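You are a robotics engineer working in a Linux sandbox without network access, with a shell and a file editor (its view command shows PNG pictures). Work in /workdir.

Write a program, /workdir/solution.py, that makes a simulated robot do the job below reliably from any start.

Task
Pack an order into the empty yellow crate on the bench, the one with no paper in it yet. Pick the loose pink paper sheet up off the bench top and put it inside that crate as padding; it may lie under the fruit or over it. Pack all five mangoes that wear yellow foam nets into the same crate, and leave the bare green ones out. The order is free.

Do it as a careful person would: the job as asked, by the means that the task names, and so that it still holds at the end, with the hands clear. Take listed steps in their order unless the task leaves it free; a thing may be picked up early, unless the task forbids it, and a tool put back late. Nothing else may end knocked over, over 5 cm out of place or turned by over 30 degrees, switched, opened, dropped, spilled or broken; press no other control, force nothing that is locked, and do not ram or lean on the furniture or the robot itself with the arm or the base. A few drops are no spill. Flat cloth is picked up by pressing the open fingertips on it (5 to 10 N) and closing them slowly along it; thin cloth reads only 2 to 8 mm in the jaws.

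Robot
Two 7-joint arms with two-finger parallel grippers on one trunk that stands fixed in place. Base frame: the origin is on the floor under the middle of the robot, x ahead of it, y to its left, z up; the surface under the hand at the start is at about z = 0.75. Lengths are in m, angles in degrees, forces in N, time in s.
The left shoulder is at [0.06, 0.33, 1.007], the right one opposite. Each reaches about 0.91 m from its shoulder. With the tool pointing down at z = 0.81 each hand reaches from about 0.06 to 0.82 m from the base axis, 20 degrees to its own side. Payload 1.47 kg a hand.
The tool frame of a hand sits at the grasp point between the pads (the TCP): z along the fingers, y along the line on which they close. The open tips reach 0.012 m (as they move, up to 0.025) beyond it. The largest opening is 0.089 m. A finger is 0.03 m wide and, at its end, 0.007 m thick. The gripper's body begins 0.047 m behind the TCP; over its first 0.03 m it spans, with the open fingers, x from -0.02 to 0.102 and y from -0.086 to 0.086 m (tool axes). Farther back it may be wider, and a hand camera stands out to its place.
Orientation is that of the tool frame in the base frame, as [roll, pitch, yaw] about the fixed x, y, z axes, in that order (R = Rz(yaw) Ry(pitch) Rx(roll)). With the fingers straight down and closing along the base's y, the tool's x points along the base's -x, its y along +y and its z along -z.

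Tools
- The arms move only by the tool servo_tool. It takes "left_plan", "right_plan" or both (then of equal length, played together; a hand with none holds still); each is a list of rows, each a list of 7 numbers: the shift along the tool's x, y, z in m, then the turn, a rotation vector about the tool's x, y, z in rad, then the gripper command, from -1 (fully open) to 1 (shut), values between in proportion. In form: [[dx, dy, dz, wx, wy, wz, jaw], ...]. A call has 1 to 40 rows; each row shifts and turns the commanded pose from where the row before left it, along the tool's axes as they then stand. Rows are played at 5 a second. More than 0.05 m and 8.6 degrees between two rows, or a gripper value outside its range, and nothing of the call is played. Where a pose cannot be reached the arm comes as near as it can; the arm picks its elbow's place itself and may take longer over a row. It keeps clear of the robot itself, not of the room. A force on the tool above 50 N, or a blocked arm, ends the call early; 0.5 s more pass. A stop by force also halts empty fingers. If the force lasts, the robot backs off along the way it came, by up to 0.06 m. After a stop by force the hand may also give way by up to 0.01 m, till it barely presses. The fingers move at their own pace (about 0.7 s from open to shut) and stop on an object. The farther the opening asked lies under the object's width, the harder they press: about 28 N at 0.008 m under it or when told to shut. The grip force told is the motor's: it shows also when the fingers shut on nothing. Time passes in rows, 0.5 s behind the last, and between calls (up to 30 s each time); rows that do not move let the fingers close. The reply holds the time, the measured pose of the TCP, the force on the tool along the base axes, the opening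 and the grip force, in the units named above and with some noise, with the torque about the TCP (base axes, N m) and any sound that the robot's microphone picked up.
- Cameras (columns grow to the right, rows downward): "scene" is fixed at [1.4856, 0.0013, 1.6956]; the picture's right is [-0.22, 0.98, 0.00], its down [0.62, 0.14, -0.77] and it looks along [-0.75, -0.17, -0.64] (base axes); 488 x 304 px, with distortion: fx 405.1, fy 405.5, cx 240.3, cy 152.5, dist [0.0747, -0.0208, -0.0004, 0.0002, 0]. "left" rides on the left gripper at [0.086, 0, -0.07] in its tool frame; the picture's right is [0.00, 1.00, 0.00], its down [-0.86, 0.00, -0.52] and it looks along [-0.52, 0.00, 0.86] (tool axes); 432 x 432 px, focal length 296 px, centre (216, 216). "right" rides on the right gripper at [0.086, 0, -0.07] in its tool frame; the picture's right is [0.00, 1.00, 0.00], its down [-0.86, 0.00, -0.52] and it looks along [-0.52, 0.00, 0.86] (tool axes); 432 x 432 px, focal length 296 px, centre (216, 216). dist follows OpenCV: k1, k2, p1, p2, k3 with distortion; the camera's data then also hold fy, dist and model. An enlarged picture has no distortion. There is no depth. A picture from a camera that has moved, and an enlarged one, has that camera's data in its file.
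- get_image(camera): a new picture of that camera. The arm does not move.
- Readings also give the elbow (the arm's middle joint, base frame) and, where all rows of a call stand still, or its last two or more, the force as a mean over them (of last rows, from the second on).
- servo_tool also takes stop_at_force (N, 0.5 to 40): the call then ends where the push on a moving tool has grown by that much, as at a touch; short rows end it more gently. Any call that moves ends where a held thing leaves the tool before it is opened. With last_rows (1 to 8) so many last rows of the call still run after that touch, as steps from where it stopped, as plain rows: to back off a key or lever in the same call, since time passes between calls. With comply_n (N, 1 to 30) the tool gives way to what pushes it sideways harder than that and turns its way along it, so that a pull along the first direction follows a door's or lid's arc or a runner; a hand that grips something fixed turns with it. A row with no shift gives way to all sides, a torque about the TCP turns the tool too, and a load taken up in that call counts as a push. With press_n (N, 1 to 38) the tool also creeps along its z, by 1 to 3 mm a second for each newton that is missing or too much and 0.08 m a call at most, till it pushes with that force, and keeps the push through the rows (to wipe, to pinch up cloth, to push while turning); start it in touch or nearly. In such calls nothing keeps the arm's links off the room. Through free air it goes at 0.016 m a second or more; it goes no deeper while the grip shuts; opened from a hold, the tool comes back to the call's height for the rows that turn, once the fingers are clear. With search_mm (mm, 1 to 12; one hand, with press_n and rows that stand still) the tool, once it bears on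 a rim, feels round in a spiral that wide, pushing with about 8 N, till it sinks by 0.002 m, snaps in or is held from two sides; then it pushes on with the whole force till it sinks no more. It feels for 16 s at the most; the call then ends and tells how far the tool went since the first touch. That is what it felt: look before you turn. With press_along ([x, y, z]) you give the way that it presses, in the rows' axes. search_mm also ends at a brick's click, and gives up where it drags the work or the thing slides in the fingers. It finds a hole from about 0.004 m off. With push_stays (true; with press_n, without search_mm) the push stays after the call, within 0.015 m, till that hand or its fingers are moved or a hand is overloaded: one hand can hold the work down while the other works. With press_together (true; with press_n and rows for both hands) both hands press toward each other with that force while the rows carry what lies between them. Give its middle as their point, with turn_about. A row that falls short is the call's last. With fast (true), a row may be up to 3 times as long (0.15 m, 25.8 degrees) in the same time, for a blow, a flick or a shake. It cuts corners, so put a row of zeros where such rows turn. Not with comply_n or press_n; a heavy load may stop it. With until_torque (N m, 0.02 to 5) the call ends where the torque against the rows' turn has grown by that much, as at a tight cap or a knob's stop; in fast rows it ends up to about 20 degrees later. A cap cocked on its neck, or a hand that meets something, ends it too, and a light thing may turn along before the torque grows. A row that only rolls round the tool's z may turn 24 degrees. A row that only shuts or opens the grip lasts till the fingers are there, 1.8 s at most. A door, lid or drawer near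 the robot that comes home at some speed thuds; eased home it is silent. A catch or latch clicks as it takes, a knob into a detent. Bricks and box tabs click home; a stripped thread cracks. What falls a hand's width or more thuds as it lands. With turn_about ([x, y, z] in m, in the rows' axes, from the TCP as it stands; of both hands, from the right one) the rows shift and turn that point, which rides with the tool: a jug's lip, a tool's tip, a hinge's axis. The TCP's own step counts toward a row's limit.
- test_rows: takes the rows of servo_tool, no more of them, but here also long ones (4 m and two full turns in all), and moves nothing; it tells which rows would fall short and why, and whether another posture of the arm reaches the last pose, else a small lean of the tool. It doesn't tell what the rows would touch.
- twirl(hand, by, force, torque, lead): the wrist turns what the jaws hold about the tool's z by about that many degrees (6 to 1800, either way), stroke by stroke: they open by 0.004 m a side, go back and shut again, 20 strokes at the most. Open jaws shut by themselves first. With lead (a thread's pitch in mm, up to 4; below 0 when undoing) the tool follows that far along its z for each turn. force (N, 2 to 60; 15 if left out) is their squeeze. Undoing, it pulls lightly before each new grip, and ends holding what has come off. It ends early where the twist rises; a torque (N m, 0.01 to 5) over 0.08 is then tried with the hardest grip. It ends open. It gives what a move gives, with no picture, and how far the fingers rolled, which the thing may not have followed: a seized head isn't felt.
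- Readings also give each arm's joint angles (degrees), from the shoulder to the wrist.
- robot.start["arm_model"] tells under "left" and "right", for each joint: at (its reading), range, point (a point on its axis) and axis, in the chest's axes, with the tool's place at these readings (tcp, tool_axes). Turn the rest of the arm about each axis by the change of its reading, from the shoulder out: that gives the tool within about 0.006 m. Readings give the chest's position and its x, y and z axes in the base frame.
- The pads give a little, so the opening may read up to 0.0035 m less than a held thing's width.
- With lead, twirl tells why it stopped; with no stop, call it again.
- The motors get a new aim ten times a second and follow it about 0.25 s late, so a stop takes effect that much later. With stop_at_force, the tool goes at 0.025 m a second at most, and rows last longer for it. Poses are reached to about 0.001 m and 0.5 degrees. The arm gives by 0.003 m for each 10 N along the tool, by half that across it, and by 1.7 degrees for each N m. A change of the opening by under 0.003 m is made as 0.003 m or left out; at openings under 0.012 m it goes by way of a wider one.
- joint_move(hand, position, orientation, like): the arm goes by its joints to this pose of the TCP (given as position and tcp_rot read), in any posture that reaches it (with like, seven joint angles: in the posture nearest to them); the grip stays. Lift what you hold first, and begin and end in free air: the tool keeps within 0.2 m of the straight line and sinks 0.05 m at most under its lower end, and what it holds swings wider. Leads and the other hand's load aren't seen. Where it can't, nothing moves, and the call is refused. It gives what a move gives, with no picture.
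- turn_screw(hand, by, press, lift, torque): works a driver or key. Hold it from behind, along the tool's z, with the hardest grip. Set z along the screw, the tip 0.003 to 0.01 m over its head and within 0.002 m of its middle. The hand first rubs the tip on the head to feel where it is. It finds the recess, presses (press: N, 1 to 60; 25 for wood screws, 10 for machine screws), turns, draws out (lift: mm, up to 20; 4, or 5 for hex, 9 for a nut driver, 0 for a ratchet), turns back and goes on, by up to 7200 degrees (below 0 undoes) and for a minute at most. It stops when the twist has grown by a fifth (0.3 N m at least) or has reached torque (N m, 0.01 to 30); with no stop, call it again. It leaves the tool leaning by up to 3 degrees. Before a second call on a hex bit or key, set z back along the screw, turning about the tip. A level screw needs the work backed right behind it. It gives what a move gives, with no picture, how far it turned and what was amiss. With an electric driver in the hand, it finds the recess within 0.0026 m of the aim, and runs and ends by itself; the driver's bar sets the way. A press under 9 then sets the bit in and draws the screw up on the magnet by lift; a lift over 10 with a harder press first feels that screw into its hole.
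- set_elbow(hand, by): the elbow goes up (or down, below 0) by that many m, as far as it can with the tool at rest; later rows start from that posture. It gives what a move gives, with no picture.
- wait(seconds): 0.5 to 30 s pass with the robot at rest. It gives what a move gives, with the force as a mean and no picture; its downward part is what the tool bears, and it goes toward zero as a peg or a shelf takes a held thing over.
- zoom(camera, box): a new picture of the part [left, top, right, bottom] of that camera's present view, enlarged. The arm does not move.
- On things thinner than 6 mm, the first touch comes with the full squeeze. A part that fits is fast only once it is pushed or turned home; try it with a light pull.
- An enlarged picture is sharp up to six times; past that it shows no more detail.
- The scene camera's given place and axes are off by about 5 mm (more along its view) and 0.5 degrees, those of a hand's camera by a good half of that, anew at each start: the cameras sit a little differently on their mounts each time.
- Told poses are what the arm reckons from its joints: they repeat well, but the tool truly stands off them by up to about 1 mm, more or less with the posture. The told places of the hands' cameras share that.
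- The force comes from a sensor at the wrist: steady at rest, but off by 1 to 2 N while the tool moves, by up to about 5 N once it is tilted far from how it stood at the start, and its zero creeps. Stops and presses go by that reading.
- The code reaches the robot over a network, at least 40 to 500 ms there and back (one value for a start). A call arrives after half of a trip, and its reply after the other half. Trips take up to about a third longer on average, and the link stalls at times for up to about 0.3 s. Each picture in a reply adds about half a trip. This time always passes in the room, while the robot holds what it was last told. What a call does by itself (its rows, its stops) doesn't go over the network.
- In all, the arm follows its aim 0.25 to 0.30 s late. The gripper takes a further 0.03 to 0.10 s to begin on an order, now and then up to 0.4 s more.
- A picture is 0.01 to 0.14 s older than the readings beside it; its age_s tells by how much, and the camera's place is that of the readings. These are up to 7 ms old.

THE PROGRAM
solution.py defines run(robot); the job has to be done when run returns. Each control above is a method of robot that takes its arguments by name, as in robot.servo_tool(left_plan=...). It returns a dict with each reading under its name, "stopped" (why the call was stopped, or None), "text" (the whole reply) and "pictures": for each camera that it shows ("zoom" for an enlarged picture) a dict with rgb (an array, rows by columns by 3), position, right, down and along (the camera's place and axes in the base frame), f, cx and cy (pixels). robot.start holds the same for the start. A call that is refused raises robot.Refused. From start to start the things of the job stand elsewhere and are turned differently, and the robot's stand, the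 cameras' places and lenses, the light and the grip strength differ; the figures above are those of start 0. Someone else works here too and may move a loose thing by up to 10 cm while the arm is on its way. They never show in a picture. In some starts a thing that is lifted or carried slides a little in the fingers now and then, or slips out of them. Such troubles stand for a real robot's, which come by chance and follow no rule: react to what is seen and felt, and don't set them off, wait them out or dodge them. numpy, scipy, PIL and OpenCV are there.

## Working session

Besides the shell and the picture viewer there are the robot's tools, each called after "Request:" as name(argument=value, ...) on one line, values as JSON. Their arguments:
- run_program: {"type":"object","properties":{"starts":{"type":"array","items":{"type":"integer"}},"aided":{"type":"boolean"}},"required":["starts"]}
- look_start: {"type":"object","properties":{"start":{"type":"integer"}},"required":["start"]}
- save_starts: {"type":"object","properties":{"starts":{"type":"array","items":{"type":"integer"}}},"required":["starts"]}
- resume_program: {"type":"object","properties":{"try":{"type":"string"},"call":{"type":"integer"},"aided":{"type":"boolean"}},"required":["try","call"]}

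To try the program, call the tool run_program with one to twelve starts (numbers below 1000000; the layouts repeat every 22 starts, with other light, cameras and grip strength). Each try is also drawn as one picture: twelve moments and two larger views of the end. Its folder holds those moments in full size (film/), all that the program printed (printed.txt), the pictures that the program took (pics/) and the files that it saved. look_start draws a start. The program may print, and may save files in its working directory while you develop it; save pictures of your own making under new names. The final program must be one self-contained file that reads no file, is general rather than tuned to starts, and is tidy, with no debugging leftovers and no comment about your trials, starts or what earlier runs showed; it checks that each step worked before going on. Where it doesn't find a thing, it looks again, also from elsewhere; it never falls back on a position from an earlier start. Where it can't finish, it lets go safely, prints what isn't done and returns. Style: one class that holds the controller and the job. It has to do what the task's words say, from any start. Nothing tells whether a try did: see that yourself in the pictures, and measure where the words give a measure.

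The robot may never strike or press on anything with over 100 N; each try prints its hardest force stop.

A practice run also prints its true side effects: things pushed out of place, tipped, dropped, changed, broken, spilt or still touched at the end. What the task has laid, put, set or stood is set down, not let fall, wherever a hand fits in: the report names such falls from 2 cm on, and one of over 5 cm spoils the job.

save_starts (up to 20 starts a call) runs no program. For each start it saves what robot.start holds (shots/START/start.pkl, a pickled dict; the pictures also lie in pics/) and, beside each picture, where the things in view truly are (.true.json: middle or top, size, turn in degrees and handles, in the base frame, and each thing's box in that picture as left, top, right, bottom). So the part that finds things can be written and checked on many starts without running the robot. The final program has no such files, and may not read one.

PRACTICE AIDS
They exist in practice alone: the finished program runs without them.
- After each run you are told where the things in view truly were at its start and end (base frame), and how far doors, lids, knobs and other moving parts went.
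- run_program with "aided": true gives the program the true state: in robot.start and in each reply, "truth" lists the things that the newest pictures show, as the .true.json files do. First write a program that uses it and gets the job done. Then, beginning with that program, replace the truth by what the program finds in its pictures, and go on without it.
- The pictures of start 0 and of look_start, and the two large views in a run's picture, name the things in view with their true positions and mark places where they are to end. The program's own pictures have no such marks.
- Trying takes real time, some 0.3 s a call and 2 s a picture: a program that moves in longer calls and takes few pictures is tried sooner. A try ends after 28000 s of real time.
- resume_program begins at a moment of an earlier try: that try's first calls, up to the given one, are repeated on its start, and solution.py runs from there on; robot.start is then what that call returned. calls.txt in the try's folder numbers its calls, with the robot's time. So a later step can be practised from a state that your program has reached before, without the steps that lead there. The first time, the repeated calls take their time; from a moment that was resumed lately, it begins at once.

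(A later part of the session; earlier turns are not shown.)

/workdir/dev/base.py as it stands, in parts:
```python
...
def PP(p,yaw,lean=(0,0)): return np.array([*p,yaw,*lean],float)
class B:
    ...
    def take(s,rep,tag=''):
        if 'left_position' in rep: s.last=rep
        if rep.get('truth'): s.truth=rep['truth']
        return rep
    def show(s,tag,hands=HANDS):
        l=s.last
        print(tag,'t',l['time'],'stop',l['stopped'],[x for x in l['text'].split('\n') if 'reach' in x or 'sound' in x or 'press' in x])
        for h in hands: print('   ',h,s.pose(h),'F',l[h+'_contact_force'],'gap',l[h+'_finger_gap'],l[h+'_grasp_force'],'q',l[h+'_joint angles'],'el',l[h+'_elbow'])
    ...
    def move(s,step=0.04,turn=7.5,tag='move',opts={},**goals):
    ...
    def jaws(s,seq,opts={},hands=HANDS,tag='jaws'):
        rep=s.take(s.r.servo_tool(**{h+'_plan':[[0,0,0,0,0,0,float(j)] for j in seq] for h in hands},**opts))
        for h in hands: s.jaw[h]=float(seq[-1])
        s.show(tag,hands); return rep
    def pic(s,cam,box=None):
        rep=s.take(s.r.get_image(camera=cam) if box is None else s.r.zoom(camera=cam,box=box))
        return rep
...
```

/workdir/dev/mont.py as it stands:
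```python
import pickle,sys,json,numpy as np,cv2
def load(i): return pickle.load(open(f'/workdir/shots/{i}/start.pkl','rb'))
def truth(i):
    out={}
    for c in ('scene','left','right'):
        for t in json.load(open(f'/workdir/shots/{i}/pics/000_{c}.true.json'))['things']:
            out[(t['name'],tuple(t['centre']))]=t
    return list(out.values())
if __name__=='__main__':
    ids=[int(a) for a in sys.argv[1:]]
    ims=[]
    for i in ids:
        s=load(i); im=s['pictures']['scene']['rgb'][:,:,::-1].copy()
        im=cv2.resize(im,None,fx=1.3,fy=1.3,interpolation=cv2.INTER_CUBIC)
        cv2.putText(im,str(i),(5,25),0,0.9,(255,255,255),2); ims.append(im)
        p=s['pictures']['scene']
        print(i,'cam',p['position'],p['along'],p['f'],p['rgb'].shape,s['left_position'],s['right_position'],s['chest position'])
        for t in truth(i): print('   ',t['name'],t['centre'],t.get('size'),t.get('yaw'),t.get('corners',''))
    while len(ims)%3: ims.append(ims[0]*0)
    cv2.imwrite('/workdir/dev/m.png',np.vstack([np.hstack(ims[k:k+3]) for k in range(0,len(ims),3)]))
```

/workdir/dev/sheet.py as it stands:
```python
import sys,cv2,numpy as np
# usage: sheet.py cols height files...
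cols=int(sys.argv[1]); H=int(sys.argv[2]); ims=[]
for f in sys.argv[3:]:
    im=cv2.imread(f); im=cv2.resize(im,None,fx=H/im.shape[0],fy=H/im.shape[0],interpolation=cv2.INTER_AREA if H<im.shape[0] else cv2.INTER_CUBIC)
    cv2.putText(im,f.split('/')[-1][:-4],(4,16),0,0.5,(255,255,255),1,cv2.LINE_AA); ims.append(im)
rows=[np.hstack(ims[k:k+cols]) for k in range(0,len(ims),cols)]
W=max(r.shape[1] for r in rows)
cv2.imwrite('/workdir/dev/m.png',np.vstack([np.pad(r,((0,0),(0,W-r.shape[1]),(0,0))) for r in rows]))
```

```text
: 4, 'foot_top_z': [0.743, 0.818]}, {'name': 'sleeved mango', 'centre': [0.597, 0.337, 0.782], 'size': [0.143, 0.071, 0.066], 'yaw': 127.0, 'tilt': 4, 'foot_top_z': [0.743, 0.82]}, {'name': 'sleeved mango', 'centre': [0.563, -0.439, 0.782], 'size': [0.153, 0.072, 0.067], 'yaw': 90.0, 'tilt': 4, 'foot_top_z': [0.743, 0.821]}, {'name': 'sleeved mango', 'centre': [0.369, -0.483, 0.779], 'size': [0.158, 0.066, 0.062], 'yaw': -103.0, 'tilt': 4, 'foot_top_z': [0.743, 0.815]}, {'name': 'foam sleeve', 'centre': [0.71, -0.46, 0.77], 'corners': [[0.761, -0.414, 0.766], [0.708, -0.392, 0.771], [0.66, -0.506, 0.773], [0.713, -0.528, 0.775]], 'top_z': 0.78, 'own_corners': [[0.66, -0.506, 0.773], [0.713, -0.528, 0.775], [0.761, -0.414, 0.766], [0.708, -0.392, 0.771]], 'lies_open': 1.0}, {'name': 'foam sleeve', 'centre': [0.69, -0.384, 0.758], 'corners': [[0.754, -0.409, 0.757], [0.75, -0.351, 0.76], [0.626, -0.36, 0.759], [0.63, -0.418, 0.76]], 'top_z': 0.767, 'own_corners': [[0.626, -0.36, 0.759], [0.63, -0.418, 0.76], [0.754, -0.409, 0.757], [0.75, -0.351, 0.76]], 'lies_open': 1.0}, {'name': 'foam sleeve', 'centre': [0.715, -0.461, 0.757], 'corners': [[0.779, -0.435, 0.757], [0.654, -0.429, 0.76], [0.651, -0.487, 0.756], [0.776, -0.493, 0.76]], 'top_z': 0.769, 'own_corners':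 [[0.654, -0.429, 0.76], [0.651, -0.487, 0.756], [0.776, -0.493, 0.76], [0.779, -0.435, 0.757]], 'lies_open': 1.0}, {'name': 'foam sleeve', 'centre': [0.695, -0.537, 0.758], 'corners': [[0.761, -0.518, 0.759], [0.638, -0.498, 0.757], [0.629, -0.555, 0.761], [0.752, -0.576, 0.758]], 'top_z': 0.768, 'own_corners': [[0.638, -0.498, 0.757], [0.629, -0.555, 0.761], [0.752, -0.576, 0.758], [0.761, -0.518, 0.759]], 'lies_open': 1.0}, {'name': 'foam sleeve', 'centre': [0.725, -0.609, 0.757], 'corners': [[0.789, -0.584, 0.758], [0.665, -0.576, 0.76], [0.66, -0.634, 0.755], [0.785, -0.641, 0.76]], 'top_z': 0.769, 'own_corners': [[0.665, -0.576, 0.76], [0.66, -0.634, 0.755], [0.785, -0.641, 0.76], [0.789, -0.584, 0.758]], 'lies_open': 1.0}, {'name': 'medium green mango', 'centre': [0.707, -0.691, 0.778], 'size': [0.14, 0.071, 0.062], 'yaw': -12.0, 'tilt': 8, 'foot_top_z': [0.738, 0.818]}, {'name': 'sponge', 'centre': [0.92, -0.45, 0.766], 'corners': [[0.969, -0.429, 0.753], [0.881, -0.413, 0.753], [0.871, -0.472, 0.767], [0.959, -0.487, 0.779]], 'top_z': 0.782}, {'name': 'large green mango', 'centre': [0.721, -0.794, 0.781], 'size': [0.152, 0.077, 0.067], 'yaw': 9.0, 'tilt': 7, 'foot_top_z': [0.738, 0.824]}]

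start 8: the program ran to its end; ended at 18 s after 11 calls; force stops 0; side effects: none; picture: runs/006_start8/film.png
truly, at the start (base frame, m): pink paper sheet middle [0.44, -0.15, 0.751], its own corners [[0.286, 0.072, 0.75], [0.294, -0.378, 0.75], [0.594, -0.372, 0.75], [0.586, 0.077, 0.75]], 100% lying open; crate marked MEDIUM middle [0.8, -0.15, 0.825], turned -90.0 degrees; sleeved mango middle [0.64, 0.317, 0.782], turned 1.0 degrees; sleeved mango middle [0.418, 0.148, 0.781], turned 0.0 degrees; sleeved mango middle [0.813, 0.217, 0.782], turned 14.0 degrees; sleeved mango middle [0.311, -0.446, 0.782], turned 166.0 degrees; sleeved mango middle [0.491, -0.626, 0.779], turned 143.0 degrees
truly, at the end (base frame, m): pink paper sheet middle [0.44, -0.15, 0.751], its own corners [[0.286, 0.072, 0.75], [0.294, -0.378, 0.75], [0.594, -0.372, 0.75], [0.586, 0.077, 0.75]], 100% lying open; crate marked MEDIUM middle [0.8, -0.15, 0.825], turned -90.0 degrees; sleeved mango middle [0.64, 0.317, 0.782], turned 1.0 degrees; sleeved mango middle [0.418, 0.148, 0.781], turned 0.0 degrees; sleeved mango middle [0.813, 0.217, 0.782], turned 14.0 degrees; sleeved mango middle [0.311, -0.446, 0.782], turned 166.0 degrees; sleeved mango middle [0.491, -0.626, 0.779], turned 143.0 degrees
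, 'foot_top_z': [0.743, 0.821]}, {'name': 'sleeved mango', 'centre': [0.491, -0.626, 0.779], 'size': [0.158, 0.066, 0.062], 'yaw': 143.0, 'tilt': 4, 'foot_top_z': [0.743, 0.815]}]
move t 10.2 stop None []
    left [ 0.3997  0.2194  1.2506 -0.1    10.     -0.0175] F [0.1, -0.1, -0.2] gap 0.0888 0.0 q [11.9, -21.6, 5.7, 93.0, -0.8, 99.0, 17.0] el [0.0011, 0.3371, 1.2991]
    right [ 0.6195 -0.1387  1.2686  0.2    42.0997  0.147 ] F [0.1, 0.9, 0.3] gap 0.0888 0.0 q [24.2, -1.9, -0.1, 87.2, -19.0, 56.6, 28.8] el [0.099, -0.3131, 1.3019]
move t 14.9 stop None []
    left [ 0.6397  0.3177  1.0994  1.1    -0.0038  0.2   ] F [0.1, -0.1, -0.3] gap 0.0888 0.1 q [3.5, 23.5, -3.3, 64.1, 1.1, 92.4, 1.7] el [0.2251, 0.3231, 1.2549]
    right [  0.3098  -0.4464   1.1011 -13.8998  -0.2182  -0.049 ] F [0.1, 0.1, 0.0] gap 0.0888 0.1 q [13.0, -43.7, -23.2, 127.6, -15.9, 93.8, 8.7] el [-0.099, -0.3881, 1.252]
move t 16.7 stop None []
    left [ 0.64    0.3173  0.9708  1.1     0.0038 -0.2   ] F [0.1, 0.0, -0.4] gap 0.0888 0.0 q [3.6, 21.4, -3.0, 88.4, 1.4, 70.2, 1.4] el [0.2158, 0.3231, 1.2608]
    right [  0.312   -0.4466   0.9699 -14.4001   0.072   -0.1217] F [0.1, 0.3, -0.2] gap 0.0888 0.0 q [10.9, -45.9, -29.1, 149.6, -21.5, 73.5, 10.5] el [-0.1099, -0.389, 1.244]
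[{'name': 'pink paper sheet', 'centre': [0.44, -0.15, 0.751], 'corners': [[0.594, -0.372, 0.75], [0.586, 0.077, 0.75], [0.286, 0.072, 0.75], [0.294, -0.378, 0.75]], 'top_z': 0.754, 'own_corners': [[0.286, 0.072, 0.75], [0.294, -0.378, 0.75], [0.594, -0.372, 0.75], [0.586, 0.077, 0.75]], 'lies_open': 1.0}, {'name': 'crate marked MEDIUM', 'centre': [0.8, -0.15, 0.825], 'size': [0.52, 0.36, 0.15], 'yaw': -90.0, 'tilt': 0, 'foot_top_z': [0.75, 0.9], 'handles': [[0.8, 0.101, 0.889], [0.8, -0.401, 0.889]]}, {'name': 'sleeved mango', 'centre': [0.64, 0.317, 0.782], 'size': [0.146, 0.073, 0.068], 'yaw': 1.0, 'tilt': 4, 'foot_top_z': [0.743, 0.822]}, {'name': 'sleeved mango', 'centre': [0.418, 0.148, 0.781], 'size': [0.158, 0.069, 0.064], 'yaw': 0.0, 'tilt': 4, 'foot_top_z': [0.743, 0.818]}, {'name': 'sleeved mango', 'centre': [0.813, 0.217, 0.782], 'size': [0.143, 0.071, 0.066], 'yaw': 14.0, 'tilt': 4, 'foot_top_z': [0.743, 0.82]}, {'name': 'sleeved mango', 'centre': [0.311, -0.446, 0.782], 'size': [0.153, 0.072, 0.067], 'yaw': 166.0, 'tilt': 4, 'foot_top_z': [0.743, 0.821]}, {'name': 'sleeved mango', 'centre': [0.491, -0.626, 0.779], 'size': [0.158, 0.066, 0.062], 'yaw': 143.0, 'tilt': 4, 'foot_top_z': [0.743, 0.815]}]

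start 9: the program ran to its end; ended at 19 s after 11 calls; force stops 0; side effects: none; picture: runs/006_start9/film.png
truly, at the start (base frame, m): pink paper sheet middle [0.39, -0.15, 0.751], its own corners [[0.236, 0.072, 0.75], [0.244, -0.378, 0.75], [0.544, -0.372, 0.75], [0.536, 0.077, 0.75]], 100% lying open; crate marked MEDIUM middle [0.777, -0.116, 0.825], turned -91.0 degrees; sleeved mango middle [0.385, 0.297, 0.782], turned -177.0 degrees; sleeved mango middle [0.463, 0.175, 0.781], turned 4.0 degrees; sleeved mango middle [0.655, 0.221, 0.782], turned -171.0 degrees; sleeved mango middle [0.431, -0.481, 0.782], turned 42.0 degrees; sleeved mango middle [0.256, -0.605, 0.779], turned -51.0 degrees
truly, at the end (base frame, m): pink paper sheet middle [0.39, -0.15, 0.751], its own corners [[0.236, 0.072, 0.75], [0.244, -0.378, 0.75], [0.544, -0.372, 0.75], [0.536, 0.077, 0.75]], 100% lying open; crate marked MEDIUM middle [0.777, -0.116, 0.825], turned -91.0 degrees; sleeved mango middle [0.385, 0.297, 0.782], turned -177.0 degrees; sleeved mango middle [0.463, 0.175, 0.781], turned 4.0 degrees; sleeved mango middle [0.655, 0.221, 0.782], turned -171.0 degrees; sleeved mango middle [0.431, -0.481, 0.782], turned 42.0 degrees; sleeved mango middle [0.256, -0.605, 0.779], turned -51.0 degrees; foam sleeve middle [0.69, -0.484, 0.758], its own corners [[0.626, -0.46, 0.759], [0.63, -0.518, 0.76], [0.754, -0.509, 0.757], [0.75, -0.451, 0.76]], 100% lying open; foam sleeve middle [0.71, -0.56, 0.77], its own corners [[0.66, -0.606, 0.773], [0.713, -0.628, 0.775], [0.761, -0.514, 0.766], [0.708, -0.492, 0.771]], 100% lying open; foam sleeve middle [0.715, -0.561, 0.757], its own corners [[0.654, -0.529, 0.76], [0.651, -0.587, 0.756],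 [0.776, -0.593, 0.76], [0.779, -0.535, 0.757]], 100% lying open; foam sleeve middle [0.695, -0.637, 0.758], its own corners [[0.638, -0.598, 0.757], [0.629, -0.655, 0.761], [0.752, -0.676, 0.758], [0.761, -0.618, 0.759]], 100% lying open; foam sleeve middle [0.725, -0.709, 0.757], its own corners [[0.665, -0.676, 0.76], [0.66, -0.734, 0.755], [0.785, -0.741, 0.76], [0.789, -0.684, 0.758]], 100% lying open
s_open': 1.0}, {'name': 'crate marked MEDIUM', 'centre': [0.777, -0.116, 0.825], 'size': [0.52, 0.36, 0.15], 'yaw': -91.0, 'tilt': 0, 'foot_top_z': [0.75, 0.9], 'handles': [[0.782, 0.135, 0.889], [0.772, -0.367, 0.889]]}, {'name': 'sleeved mango', 'centre': [0.385, 0.297, 0.782], 'size': [0.146, 0.073, 0.068], 'yaw': -177.0, 'tilt': 4, 'foot_top_z': [0.743, 0.822]}, {'name': 'sleeved mango', 'centre': [0.463, 0.175, 0.781], 'size': [0.158, 0.069, 0.064], 'yaw': 4.0, 'tilt': 4, 'foot_top_z': [0.743, 0.818]}, {'name': 'sleeved mango', 'centre': [0.655, 0.221, 0.782], 'size': [0.143, 0.071, 0.066], 'yaw': -171.0, 'tilt': 4, 'foot_top_z': [0.743, 0.82]}, {'name': 'sleeved mango', 'centre': [0.431, -0.481, 0.782], 'size': [0.153, 0.072, 0.067], 'yaw': 42.0, 'tilt': 4, 'foot_top_z': [0.743, 0.821]}, {'name': 'sleeved mango', 'centre': [0.256, -0.605, 0.779], 'size': [0.158, 0.066, 0.062], 'yaw': -51.0, 'tilt': 4, 'foot_top_z': [0.743, 0.815]}, {'name': 'foam sleeve', 'centre': [0.69, -0.484, 0.758], 'corners': [[0.754, -0.509, 0.757], [0.75, -0.451, 0.76], [0.626, -0.46, 0.759], [0.63, -0.518, 0.76]], 'top_z': 0.767, 'own_corners': [[0.626, -0.46, 0.759], [0.63, -0.518, 0.76], [0.754, -0.509, 0.757], [0.75, -0.451, 0.76]], 'lies_open': 1.0}, {'name': 'foam sleeve', 'centre': [0.71, -0.56, 0.77], 'corners': [[0.761, -0.514, 0.766], [0.708, -0.492, 0.771], [0.66, -0.606, 0.773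], [0.713, -0.628, 0.775]], 'top_z': 0.78, 'own_corners': [[0.66, -0.606, 0.773], [0.713, -0.628, 0.775], [0.761, -0.514, 0.766], [0.708, -0.492, 0.771]], 'lies_open': 1.0}, {'name': 'foam sleeve', 'centre': [0.715, -0.561, 0.757], 'corners': [[0.779, -0.535, 0.757], [0.654, -0.529, 0.76], [0.651, -0.587, 0.756], [0.776, -0.593, 0.76]], 'top_z': 0.769, 'own_corners': [[0.654, -0.529, 0.76], [0.651, -0.587, 0.756], [0.776, -0.593, 0.76], [0.779, -0.535, 0.757]], 'lies_open': 1.0}, {'name': 'foam sleeve', 'centre': [0.695, -0.637, 0.758], 'corners': [[0.761, -0.618, 0.759], [0.638, -0.598, 0.757], [0.629, -0.655, 0.761], [0.752, -0.676, 0.758]], 'top_z': 0.768, 'own_corners': [[0.638, -0.598, 0.757], [0.629, -0.655, 0.761], [0.752, -0.676, 0.758], [0.761, -0.618, 0.759]], 'lies_open': 1.0}, {'name': 'foam sleeve', 'centre': [0.725, -0.709, 0.757], 'corners': [[0.789, -0.684, 0.758], [0.665, -0.676, 0.76], [0.66, -0.734, 0.755], [0.785, -0.741, 0.76]], 'top_z': 0.769, 'own_corners': [[0.665, -0.676, 0.76], [0.66, -0.734, 0.755], [0.785, -0.741, 0.76], [0.789, -0.684, 0.758]], 'lies_open': 1.0}]

start 10: the program ran to its end; ended at 15 s after 11 calls; force stops 0; side effects: none; picture: runs/006_start10/film.png
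truly, at the start (base frame, m): pink paper sheet middle [0.39, -0.1, 0.751], its own corners [[0.236, 0.122, 0.75], [0.244, -0.328, 0.75], [0.544, -0.322, 0.75], [0.536, 0.127, 0.75]], 100% lying open; crate marked MEDIUM middle [0.801, -0.106, 0.825], turned 85.0 degrees; sleeved mango middle [0.284, 0.341, 0.782], turned -29.0 degrees; sleeved mango middle [0.327, 0.199, 0.781], turned 164.0 degrees; sleeved mango middle [0.523, 0.3, 0.782], turned -93.0 degrees; sleeved mango middle [0.583, -0.498, 0.782], turned 93.0 degrees; sleeved mango middle [0.279, -0.68, 0.779], turned 30.0 degrees
truly, at the end (base frame, m): pink paper sheet middle [0.39, -0.1, 0.751], its own corners [[0.236, 0.122, 0.75], [0.244, -0.328, 0.75], [0.544, -0.322, 0.75], [0.536, 0.127, 0.75]], 100% lying open; crate marked MEDIUM middle [0.801, -0.106, 0.825], turned 85.0 degrees; sleeved mango middle [0.284, 0.341, 0.782], turned -29.0 degrees; sleeved mango middle [0.327, 0.199, 0.781], turned 164.0 degrees; sleeved mango middle [0.523, 0.3, 0.782], turned -93.0 degrees; sleeved mango middle [0.583, -0.498, 0.782], turned 93.0 degrees; sleeved mango middle [0.279, -0.68, 0.779], turned 30.0 degrees; foam sleeve middle [0.71, -0.51, 0.77], its own corners [[0.66, -0.556, 0.773], [0.713, -0.578, 0.775], [0.761, -0.464, 0.766], [0.708, -0.442, 0.771]], 100% lying open; foam sleeve middle [0.69, -0.434, 0.758], its own corners [[0.626, -0.41, 0.759], [0.63, -0.468, 0.76], [0.754, -0.459, 0.757], [0.75, -0.401, 0.76]], 100% lying open; foam sleeve middle [0.715, -0.511, 0.757], its own corners [[0.654, -0.479, 0.76], [0.651, -0.537, 0.756], [0.776, -0.543, 0.76], [0.779, -0.485, 0.757]], 100% lying open; foam sleeve middle [0.695, -0.587, 0.758], its own corners [[0.638, -0.548, 0.757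], [0.629, -0.605, 0.761], [0.752, -0.626, 0.758], [0.761, -0.568, 0.759]], 100% lying open; foam sleeve middle [0.725, -0.659, 0.757], its own corners [[0.665, -0.626, 0.76], [0.66, -0.684, 0.755], [0.785, -0.691, 0.76], [0.789, -0.634, 0.758]], 100% lying open; medium green mango middle [0.706, -0.741, 0.778], turned -12.0 degrees; sponge middle [0.92, -0.5, 0.766]; fruit scale tare button middle [0.834, -0.755, 0.769], slid to -0.0 (shut 0.0, open 0.002); large green mango middle [0.721, -0.844, 0.781], turned 9.0 degrees
truly, parts that move: fruit scale tare button slides from 0 (shut) to 2 (open) mm: -0 at the start, -0 to -0 on the way, -0 at the end
 'sleeved mango', 'centre': [0.583, -0.498, 0.782], 'size': [0.153, 0.072, 0.067], 'yaw': 93.0, 'tilt': 4, 'foot_top_z': [0.743, 0.821]}, {'name': 'sleeved mango', 'centre': [0.279, -0.68, 0.779], 'size': [0.158, 0.066, 0.062], 'yaw': 30.0, 'tilt': 4, 'foot_top_z': [0.743, 0.815]}, {'name': 'foam sleeve', 'centre': [0.71, -0.51, 0.77], 'corners': [[0.761, -0.464, 0.766], [0.708, -0.442, 0.771], [0.66, -0.556, 0.773], [0.713, -0.578, 0.775]], 'top_z': 0.78, 'own_corners': [[0.66, -0.556, 0.773], [0.713, -0.578, 0.775], [0.761, -0.464, 0.766], [0.708, -0.442, 0.771]], 'lies_open': 1.0}, {'name': 'foam sleeve', 'centre': [0.69, -0.434, 0.758], 'corners': [[0.754, -0.459, 0.757], [0.75, -0.401, 0.76], [0.626, -0.41, 0.759], [0.63, -0.468, 0.76]], 'top_z': 0.767, 'own_corners': [[0.626, -0.41, 0.759], [0.63, -0.468, 0.76], [0.754, -0.459, 0.757], [0.75, -0.401, 0.76]], 'lies_open': 1.0}, {'name': 'foam sleeve', 'centre': [0.715, -0.511, 0.757], 'corners': [[0.779, -0.485, 0.757], [0.654, -0.479, 0.76], [0.651, -0.537, 0.756], [0.776, -0.543, 0.76]], 'top_z': 0.769, 'own_corners': [[0.654, -0.479, 0.76], [0.651, -0.537, 0.756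], [0.776, -0.543, 0.76], [0.779, -0.485, 0.757]], 'lies_open': 1.0}, {'name': 'foam sleeve', 'centre': [0.695, -0.587, 0.758], 'corners': [[0.761, -0.568, 0.759], [0.638, -0.548, 0.757], [0.629, -0.605, 0.761], [0.752, -0.626, 0.758]], 'top_z': 0.768, 'own_corners': [[0.638, -0.548, 0.757], [0.629, -0.605, 0.761], [0.752, -0.626, 0.758], [0.761, -0.568, 0.759]], 'lies_open': 1.0}, {'name': 'foam sleeve', 'centre': [0.725, -0.659, 0.757], 'corners': [[0.789, -0.634, 0.758], [0.665, -0.626, 0.76], [0.66, -0.684, 0.755], [0.785, -0.691, 0.76]], 'top_z': 0.769, 'own_corners': [[0.665, -0.626, 0.76], [0.66, -0.684, 0.755], [0.785, -0.691, 0.76], [0.789, -0.634, 0.758]], 'lies_open': 1.0}, {'name': 'medium green mango', 'centre': [0.706, -0.741, 0.778], 'size': [0.14, 0.071, 0.062], 'yaw': -12.0, 'tilt': 8, 'foot_top_z': [0.738, 0.818]}, {'name': 'sponge', 'centre': [0.92, -0.5, 0.766], 'corners': [[0.969, -0.479, 0.753], [0.881, -0.463, 0.753], [0.871, -0.522, 0.767], [0.959, -0.537, 0.779]], 'top_z': 0.782}, {'name': 'fruit scale tare button', 'centre': [0.834, -0.755, 0.769], 'handles': [[0.834, -0.755, 0.771]], 'moves': 'slides', 'axis': [0.0, 0.0, -1.0], 'now': -0.0, 'shut_open': [0.0, 0.002]}, {'name': 'large green mango', 'centre': [0.721, -0.844, 0.781], 'size': [0.152, 0.077, 0.067], 'yaw': 9.0, 'tilt': 7, 'foot_top_z': [0.738, 0.824]}]
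```

```bash
cd /workdir; ls runs/006_start0/pics | grep png | tr '\n' ' '; python3 dev/sheet.py 5 340 $(for i in 0 2 7 8; do ls runs/006_start$i/pics/*.png | grep -v 000_ | grep -v scene | sed -n '1p;2p;3p;5p;6p'; done)
```

```text
000_left.png 000_right.png 000_scene.png 003_left.png 004_right.png 005_scene.png 007_right.png 008_left.png 012_right.png 013_left.png 
```

View /workdir/dev/m.png

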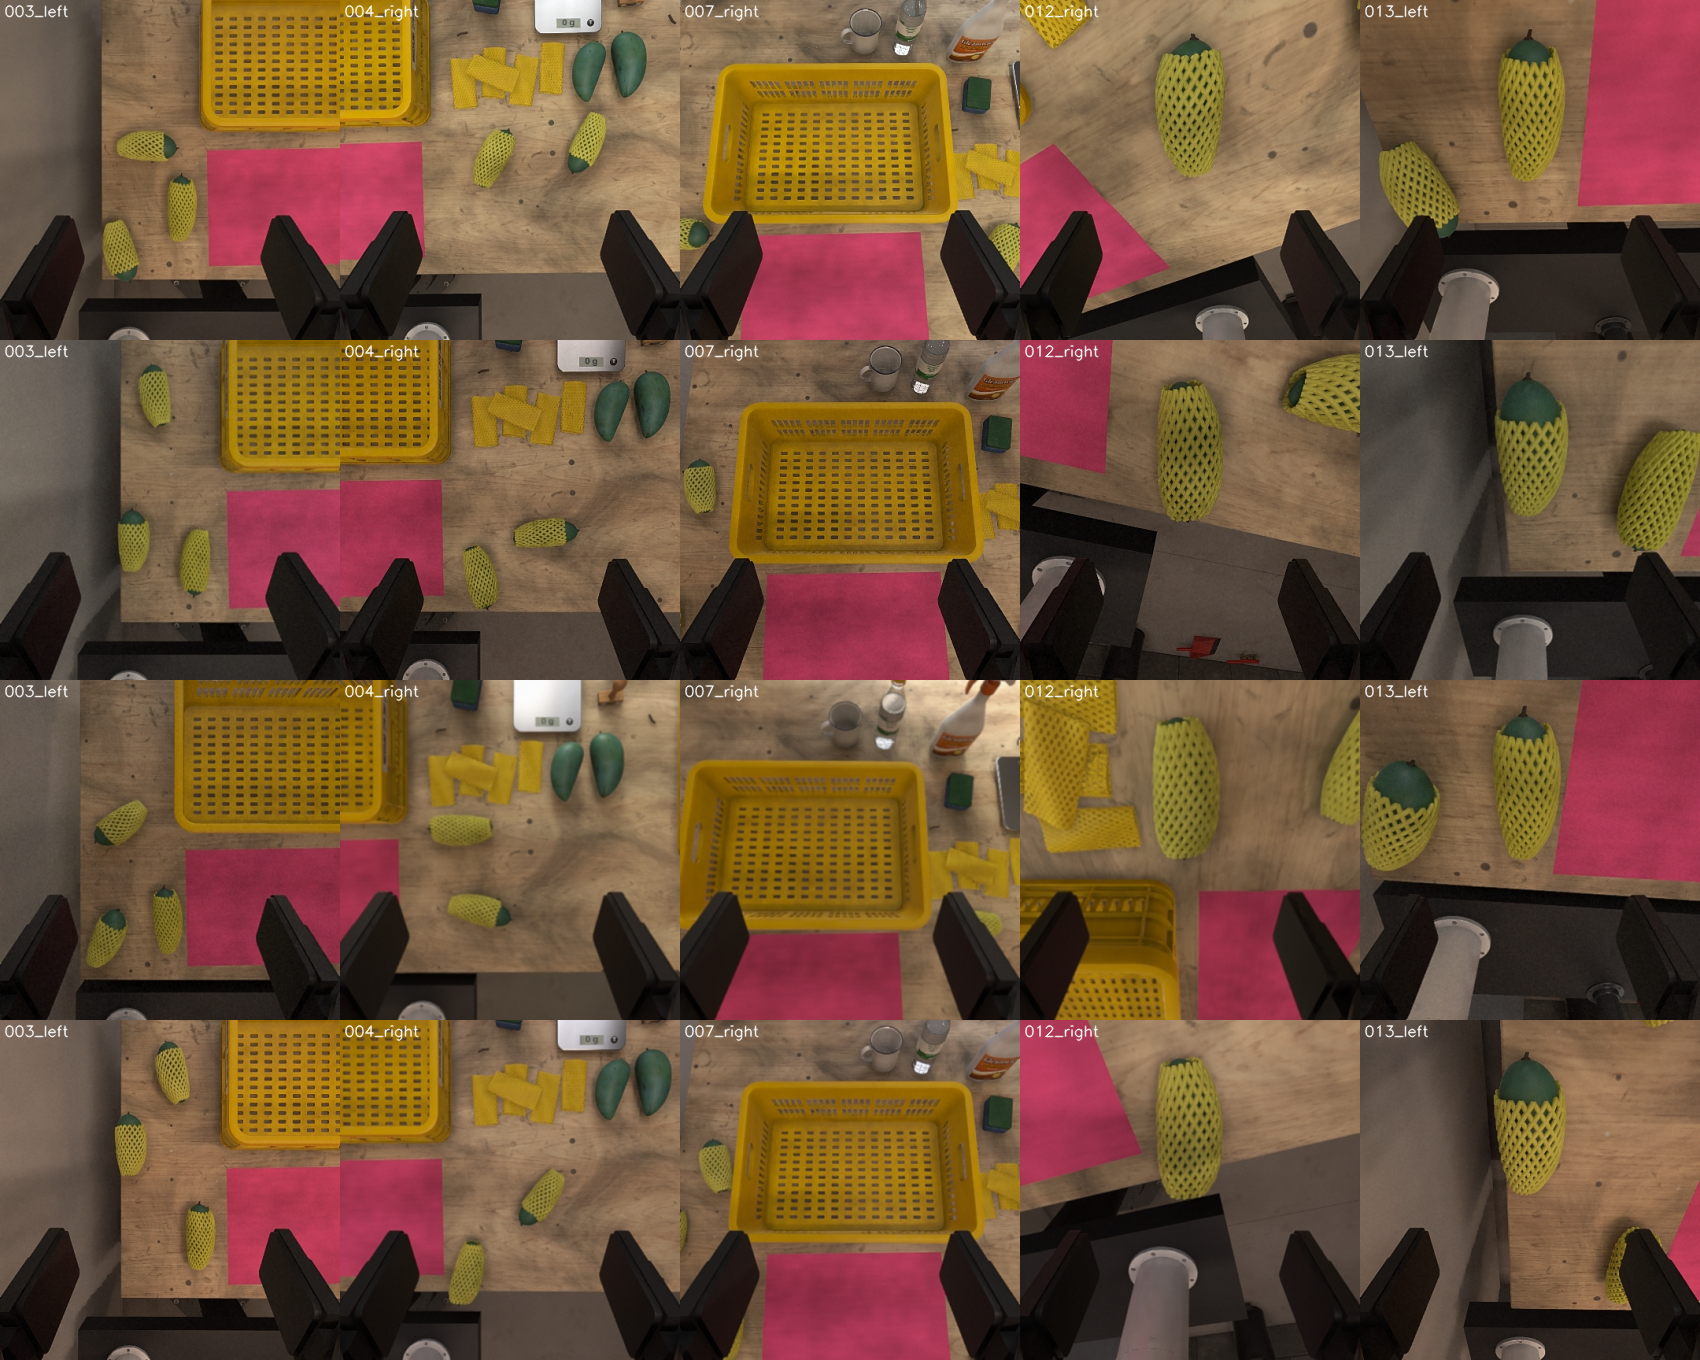

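```bash
cd /workdir; cat > dev/pics.py <<'E'
import json,glob,cv2,numpy as np
def loadpic(f):
    d=json.load(open(f[:-4]+'.json')); p={k:(np.array(v) if isinstance(v,list) else v) for k,v in d.items()}
    p['rgb']=cv2.imread(f)[:,:,::-1].copy(); return p
def runpics(run):
    return [(f,loadpic(f)) for f in sorted(glob.glob(run+'/pics/*.png'))]
def proj(p,X):
    d=np.asarray(X,float)-p['position']; z=d@p['along']; x=d@p['right']/z; y=d@p['down']/z
    if 'dist' in p:
        k1,k2,p1,p2,k3=p['dist']; r=x*x+y*y; g=1+k1*r+k2*r*r+k3*r**3
        x,y=x*g+2*p1*x*y+p2*(r+2*x*x),y*g+p1*(r+2*y*y)+2*p2*x*y
    return np.stack([p['cx']+p['f']*x,p['cy']+p.get('fy',p['f'])*y],-1)
E
cat > dev/w.py <<'E'
from pics import *
ims=[]
for i in (2,8,7):
    P=runpics(f'/workdir/runs/006_start{i}')
    for f,p in (P[-1],P[-3]):
        im=(255*(p['rgb'][:,:,::-1]/255.)**0.6).astype(np.uint8).copy(); im=cv2.resize(im,None,fx=1.3,fy=1.3)
        for y in (0.4,0.45,0.5,0.55,0.6):
            for x in np.arange(-.4,1.2,.1):
                u=proj(p,[x,y,0])*1.3; cv2.circle(im,tuple(int(a) for a in u),1,(0,0,255) if y!=.5 else (0,255,0),-1)
        ims.append(im)
cv2.imwrite('/workdir/dev/m.png',np.vstack([np.hstack(ims[0::2]),np.hstack(ims[1::2])]))
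E
cd dev; python3 w.py
```

```text
(no output)
```

View /workdir/dev/m.png

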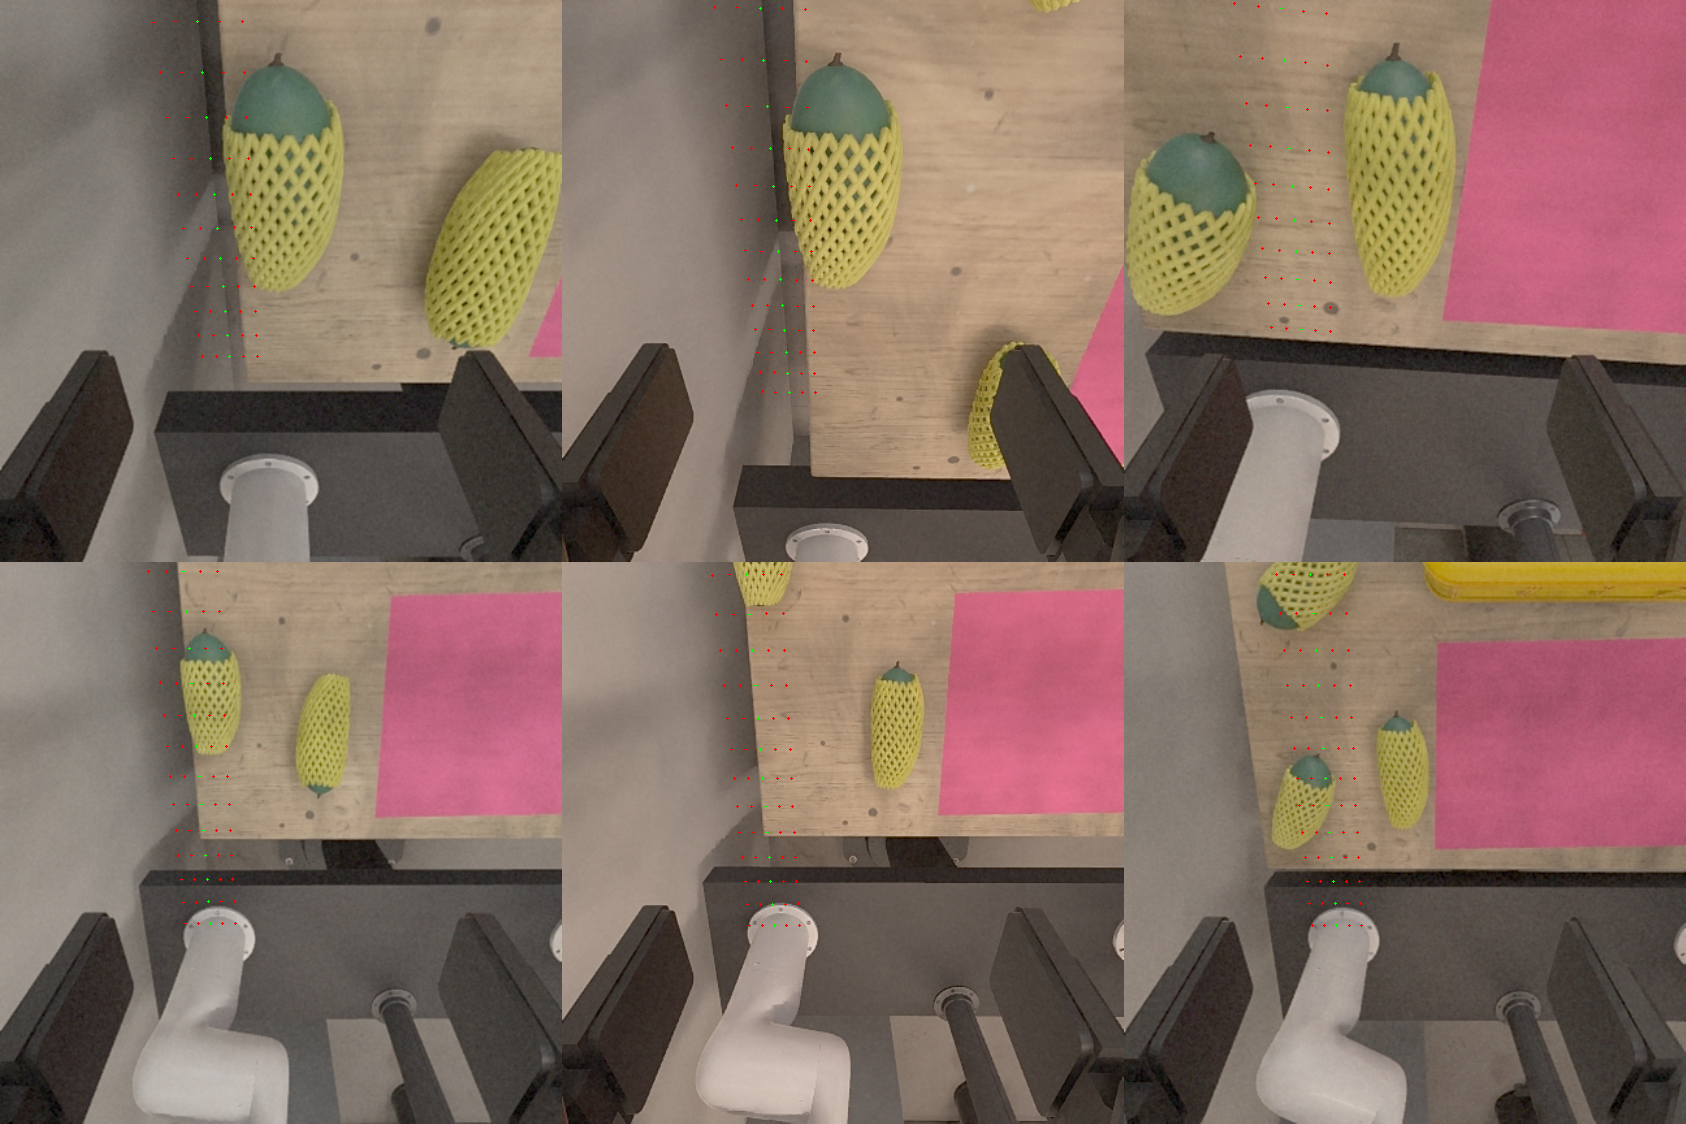

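```bash
cd /workdir/dev; cat > col.py <<'E'
from pics import *
from mont import truth
np.set_printoptions(precision=2,suppress=True,linewidth=200)
def samp(p,X):
    im=cv2.GaussianBlur(p['rgb'].astype(np.float32),(0,0),1.5)
    u=np.round(proj(p,X)).astype(int); H,W=im.shape[:2]; ok=(u[:,0]>2)&(u[:,0]<W-2)&(u[:,1]>2)&(u[:,1]<(H-2 if W!=432 else 270))
    if ok.sum()<3: return np.full(3,np.nan)
    c=np.median(im[u[ok,1],u[ok,0]],0); return np.array([(c[0]-c[1])/(c[0]+c[1])*2,c[2]/c[1],c[1]])
for i in range(11):
    T=truth(i); P=runpics(f'/workdir/runs/006_start{i}')
    sh=np.array([t for t in T if 'paper' in t['name']][0]['centre']); cr=np.array([t for t in T if 'crate' in t['name']][0]['centre'])
    rng=np.random.default_rng(0)
    X={'net':np.vstack([np.array(t['centre'])+rng.uniform(-.015,.015,(20,3)) for t in T if 'mango' in t['name']]),
     'crate':cr+rng.uniform(-1,1,(200,3))*[.17,.25,0]+[0,0,.05],'empty':sh+[.31,-.42,0]+rng.uniform(-1,1,(40,3))*[.04,.08,0],
     'table':sh+rng.uniform(-1,1,(300,3))*[.15,.9,0]*[1,1,1],'pink':sh+rng.uniform(-1,1,(100,3))*[.12,.2,0],'green':sh+[.32,-.64,.03]+rng.uniform(-.015,.015,(20,3))}
    X['table']=X['table'][(abs(X['table'][:,1]-sh[1])>.25)&(X['table'][:,1]<sh[1]+.48)]
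    for f,p in P[3:6]:
        print(i,f.split('_')[-1][:2],' '.join(f"{k}:{'%5.2f %4.2f %3.0f'%tuple(samp(p,x))}" for k,x in X.items()))
E
python3 col.py
```

```text
0 le net: 0.11 0.37 126 crate: 0.30 0.20 121 empty:  nan  nan nan table: 0.21 0.62 100 pink: 1.02 1.44  60 green:  nan  nan nan
0 ri net: 0.06 0.42 144 crate: 0.28 0.08 131 empty: 0.21 0.24 152 table: 0.19 0.73 128 pink: 0.99 1.48  65 green:-0.28 0.81 106
0 sc net: 0.07 0.41 125 crate: 0.32 0.27 112 empty: 0.21 0.22 138 table: 0.18 0.67 117 pink: 0.94 1.29  65 green:-0.33 0.75  84
1 le net: 0.06 0.41  98 crate: 0.25 0.20  97 empty:  nan  nan nan table: 0.22 0.73  84 pink: 1.02 1.53  44 green:  nan  nan nan
1 ri net: 0.12 0.40 126 crate: 0.30 0.10 115 empty: 0.25 0.24 139 table: 0.24 0.73 120 pink: 1.04 1.46  57 green:-0.25 0.79  95
1 sc net: 0.04 0.43 121 crate: 0.25 0.27 113 empty: 0.19 0.20 142 table: 0.16 0.72 119 pink: 0.97 1.45  57 green:-0.36 0.82 100
2 le net: 0.06 0.42 117 crate: 0.26 0.21 114 empty:  nan  nan nan table: 0.16 0.65 104 pink: 0.98 1.51  57 green:  nan  nan nan
2 ri net: 0.10 0.44 111 crate: 0.31 0.10 107 empty: 0.25 0.23 122 table: 0.20 0.72 104 pink: 1.05 1.53  49 green:-0.26 0.82  82
2 sc net: 0.04 0.42 103 crate: 0.29 0.12  89 empty: 0.19 0.24 124 table: 0.15 0.73 102 pink: 0.95 1.45  53 green:  nan  nan nan
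3 le net: 0.07 0.48 115 crate: 0.27 0.21 108 empty:  nan  nan nan table: 0.23 0.76  89 pink: 1.01 1.57  48 green:  nan  nan nan
3 ri net: 0.03 0.43 121 crate: 0.25 0.08 109 empty: 0.18 0.27 126 table: 0.16 0.80 110 pink: 1.01 1.62  45 green:-0.35 0.86  88
3 sc net: 0.06 0.45 106 crate: 0.28 0.23  99 empty: 0.20 0.23 128 table: 0.18 0.77 108 pink: 1.01 1.56  48 green:-0.36 0.85  94
4 le net: 0.06 0.43 164 crate: 0.24 0.22 167 empty:  nan  nan nan table: 0.20 0.69 137 pink: 0.95 1.44  76 green:  nan  nan nan
4 ri net: 0.04 0.43 152 crate: 0.23 0.06 155 empty: 0.18 0.23 173 table: 0.14 0.71 151 pink: 0.96 1.46  80 green:-0.32 0.79 122
4 sc net: 0.05 0.39 158 crate: 0.25 0.11 141 empty: 0.18 0.22 182 table: 0.15 0.67 152 pink: 0.94 1.45  81 green:  nan  nan nan
5 le net: 0.14 0.43 115 crate: 0.33 0.21 103 empty:  nan  nan nan table: 0.30 0.72  89 pink: 1.07 1.46  50 green:  nan  nan nan
5 ri net: 0.09 0.42 114 crate: 0.28 0.10 106 empty: 0.23 0.23 120 table: 0.22 0.74  97 pink: 1.04 1.54  49 green:-0.26 0.82  85
5 sc net: 0.05 0.45 114 crate: 0.28 0.23 113 empty: 0.26 0.15 127 table: 0.21 0.67 115 pink: 0.94 1.38  66 green:-0.35 0.80  76
6 le net: 0.02 0.39 134 crate: 0.21 0.23 135 empty:  nan  nan nan table: 0.15 0.59 115 pink: 0.95 1.54  60 green:  nan  nan nan
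6 ri net:  nan  nan nan crate: 0.25 0.07 121 empty: 0.21 0.24 131 table: 0.19 0.76 109 pink: 1.01 1.53  50 green:-0.30 0.82  93
6 sc net: 0.07 0.39 111 crate: 0.29 0.16  98 empty: 0.21 0.24 126 table: 0.20 0.72 103 pink: 1.02 1.48  49 green:-0.32 0.78  85
7 le net: 0.10 0.41 101 crate: 0.30 0.19  98 empty:  nan  nan nan table: 0.26 0.72  74 pink: 1.05 1.50  44 green:  nan  nan nan
7 ri net: 0.10 0.39 114 crate: 0.34 0.06  92 empty: 0.25 0.22 119 table: 0.22 0.73 104 pink: 1.05 1.48  46 green:-0.25 0.79  76
7 sc net: 0.08 0.43 117 crate: 0.27 0.25 110 empty: 0.24 0.20 137 table: 0.19 0.67 108 pink: 1.01 1.43  54 green:-0.23 0.71  80
8 le net: 0.15 0.41 123 crate: 0.33 0.19 118 empty:  nan  nan nan table: 0.30 0.70  95 pink: 1.05 1.44  57 green:  nan  nan nan
8 ri net: 0.11 0.43 116 crate: 0.30 0.12 112 empty: 0.25 0.25 130 table: 0.24 0.77 105 pink: 1.04 1.55  52 green:-0.25 0.84  87
8 sc net: 0.09 0.43 111 crate: 0.31 0.31 100 empty: 0.25 0.18 125 table: 0.23 0.73 106 pink: 1.00 1.49  55 green:-0.23 0.80  83
9 le net: 0.12 0.41 125 crate: 0.29 0.22 124 empty:  nan  nan nan table: 0.23 0.71 103 pink: 1.03 1.49  58 green:  nan  nan nan
9 ri net: 0.05 0.41 117 crate: 0.24 0.11 107 empty: 0.19 0.25 124 table: 0.18 0.77 106 pink: 1.01 1.58  50 green:-0.26 0.84  91
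9 sc net: 0.12 0.37 114 crate: 0.35 0.25  97 empty: 0.29 0.19 120 table: 0.27 0.68 101 pink: 1.01 1.33  55 green:-0.23 0.73  79
10 le net: 0.10 0.45 124 crate: 0.27 0.20 119 empty:  nan  nan nan table: 0.17 0.52 104 pink: 1.02 1.49  56 green:  nan  nan nan
10 ri net: 0.05 0.45 141 crate: 0.28 0.12 121 empty: 0.22 0.24 137 table: 0.20 0.78 114 pink: 1.03 1.53  53 green:-0.31 0.82 100
10 sc net: 0.03 0.44 127 crate: 0.20 0.26 122 empty: 0.15 0.24 145 table: 0.13 0.75 122 pink: 0.97 1.54  59 green:-0.31 0.83 101
```

```bash
cd /workdir; cat > dev/e1.py <<'E'
def run(robot):
    s=B(robot); t0=time.time()
    # right camera looks horizontally at the left gripper
    s.move(left=PP([.45,.12,1.05],-90),right=PP([.45,-.25,1.12],90,(0,45)))
    s.jaws([1,1,1],hands=['right']); s.jaws([-1,-1,-1],hands=['right'])
    s.move(right=PP([.45,-.22,1.12],-90+360*0,(0,0)))
    s.move(right=PP([.45,-.18,1.08],-90,(0,55)))
    for yaw in (-90,0):
        s.move(left=PP([.45,.12,1.08],yaw)); s.pic('right'); pickle.dump(s.last,open(f'g{yaw}.pkl','wb'))
    s.move(right=PP([.45,-.3,1.15],-90,(0,0)))
    s.move(left=PP([.284,.341,1.0],-29))
    s.move(left=PP([.284,.341,.86],-29)); s.pic('left')
    s.move(left=PP([.284,.341,.783],-29),opts=dict(stop_at_force=5)); s.pic('left')
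    s.jaws([-.8,-.7,-.6,-.5,-.4,-.3,-.2,-.2],hands=['left'])
    s.jaws([1,1],hands=['left'])
    s.move(left=PP([.35,.3,.9],-29)); s.pic('left'); s.take(robot.wait(seconds=1)); s.show('w',['left'])
    s.move(left=PP([.284,.341,.82],-29))
    s.move(left=PP([.284,.341,.77],-29),step=.005,opts=dict(stop_at_force=4)); s.pic('left')
    s.jaws([-.5,-.6,-.7,-.8,-.8],hands=['left'])
    s.move(left=PP([.284,.341,.9],-29))
    for x in (.26,.24,.22): s.move(left=PP([x,.341,.86],-29))
    print(); print('.'*1500)
E
cat dev/base.py dev/e1.py > solution.py
```

```text
(no output)
```

Request:
run_program(starts=[10], aided=true)

```text
start 10: the program ran to its end; ended at 51 s after 28 calls; force stops 0; side effects: netted broken; picture: runs/007_start10/film.png
truly, at the start (base frame, m): pink paper sheet middle [0.39, -0.1, 0.751], its own corners [[0.236, 0.122, 0.75], [0.244, -0.328, 0.75], [0.544, -0.322, 0.75], [0.536, 0.127, 0.75]], 100% lying open; crate marked MEDIUM middle [0.801, -0.106, 0.825], turned 85.0 degrees; sleeved mango middle [0.284, 0.341, 0.782], turned -29.0 degrees; sleeved mango middle [0.327, 0.199, 0.781], turned 164.0 degrees; sleeved mango middle [0.523, 0.3, 0.782], turned -93.0 degrees; sleeved mango middle [0.583, -0.498, 0.782], turned 93.0 degrees; sleeved mango middle [0.279, -0.68, 0.779], turned 30.0 degrees
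truly, at the end (base frame, m): pink paper sheet middle [0.39, -0.1, 0.751], its own corners [[0.236, 0.122, 0.75], [0.244, -0.328, 0.75], [0.544, -0.322, 0.75], [0.536, 0.127, 0.75]], 100% lying open; crate marked MEDIUM middle [0.801, -0.106, 0.825], turned 85.0 degrees; sleeved mango middle [0.284, 0.341, 0.782], turned -29.0 degrees; sleeved mango middle [0.327, 0.199, 0.781], turned 164.0 degrees; sleeved mango middle [0.523, 0.3, 0.782], turned -93.0 degrees; sleeved mango middle [0.583, -0.498, 0.782], turned 93.0 degrees; sleeved mango middle [0.279, -0.68, 0.779], turned 30.0 degrees
.1 stop None ['hardest press of base, trunk or arm so far: 33 N']
    left [  0.2838   0.341    0.8994 -28.8998   0.1842   0.1268] F [0.0, 0.6, 0.0] gap 0.0802 0.0 q [17.7, -53.2, -20.5, 167.1, -18.1, 65.3, -16.1] el [-0.1301, 0.4101, 1.222]
move t 49.1 stop None ['hardest press of base, trunk or arm so far: 33 N']
    left [  0.2598   0.3409   0.8602 -28.8992  -0.4076  -0.1177] F [0.2, 0.4, -0.1] gap 0.0802 0.0 q [14.6, -56.6, -21.7, 175.1, -20.4, 61.5, -16.6] el [-0.1458, 0.4041, 1.2088]
move t 49.9 stop None ['hardest press of base, trunk or arm so far: 33 N']
    left [  0.2403   0.3408   0.8603 -29.2007   0.2516  -0.3697] F [0.0, -0.2, -0.3] gap 0.0802 0.1 q [12.3, -65.9, -20.7, 178.5, -20.2, 67.0, -17.6] el [-0.1779, 0.4009, 1.1711]
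move t 50.6 stop None ['hardest press of base, trunk or arm so far: 33 N']
    left [  0.2191   0.341    0.8591 -29.2      0.0976   0.1746] F [0.1, 0.1, 0.0] gap 0.0802 0.1 q [10.4, -75.6, -19.0, 181.4, -19.3, 74.3, -18.3] el [-0.204, 0.396, 1.128]

............................................................................................................................................................................................................................................................................................................................................................................................................................................................................................................................................................................................................................................................................................................................................................................................................................................................................................................................................................................................................................................................................................................................................................................................................................................................................................................................................................................................................................................................................................................................................................
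```

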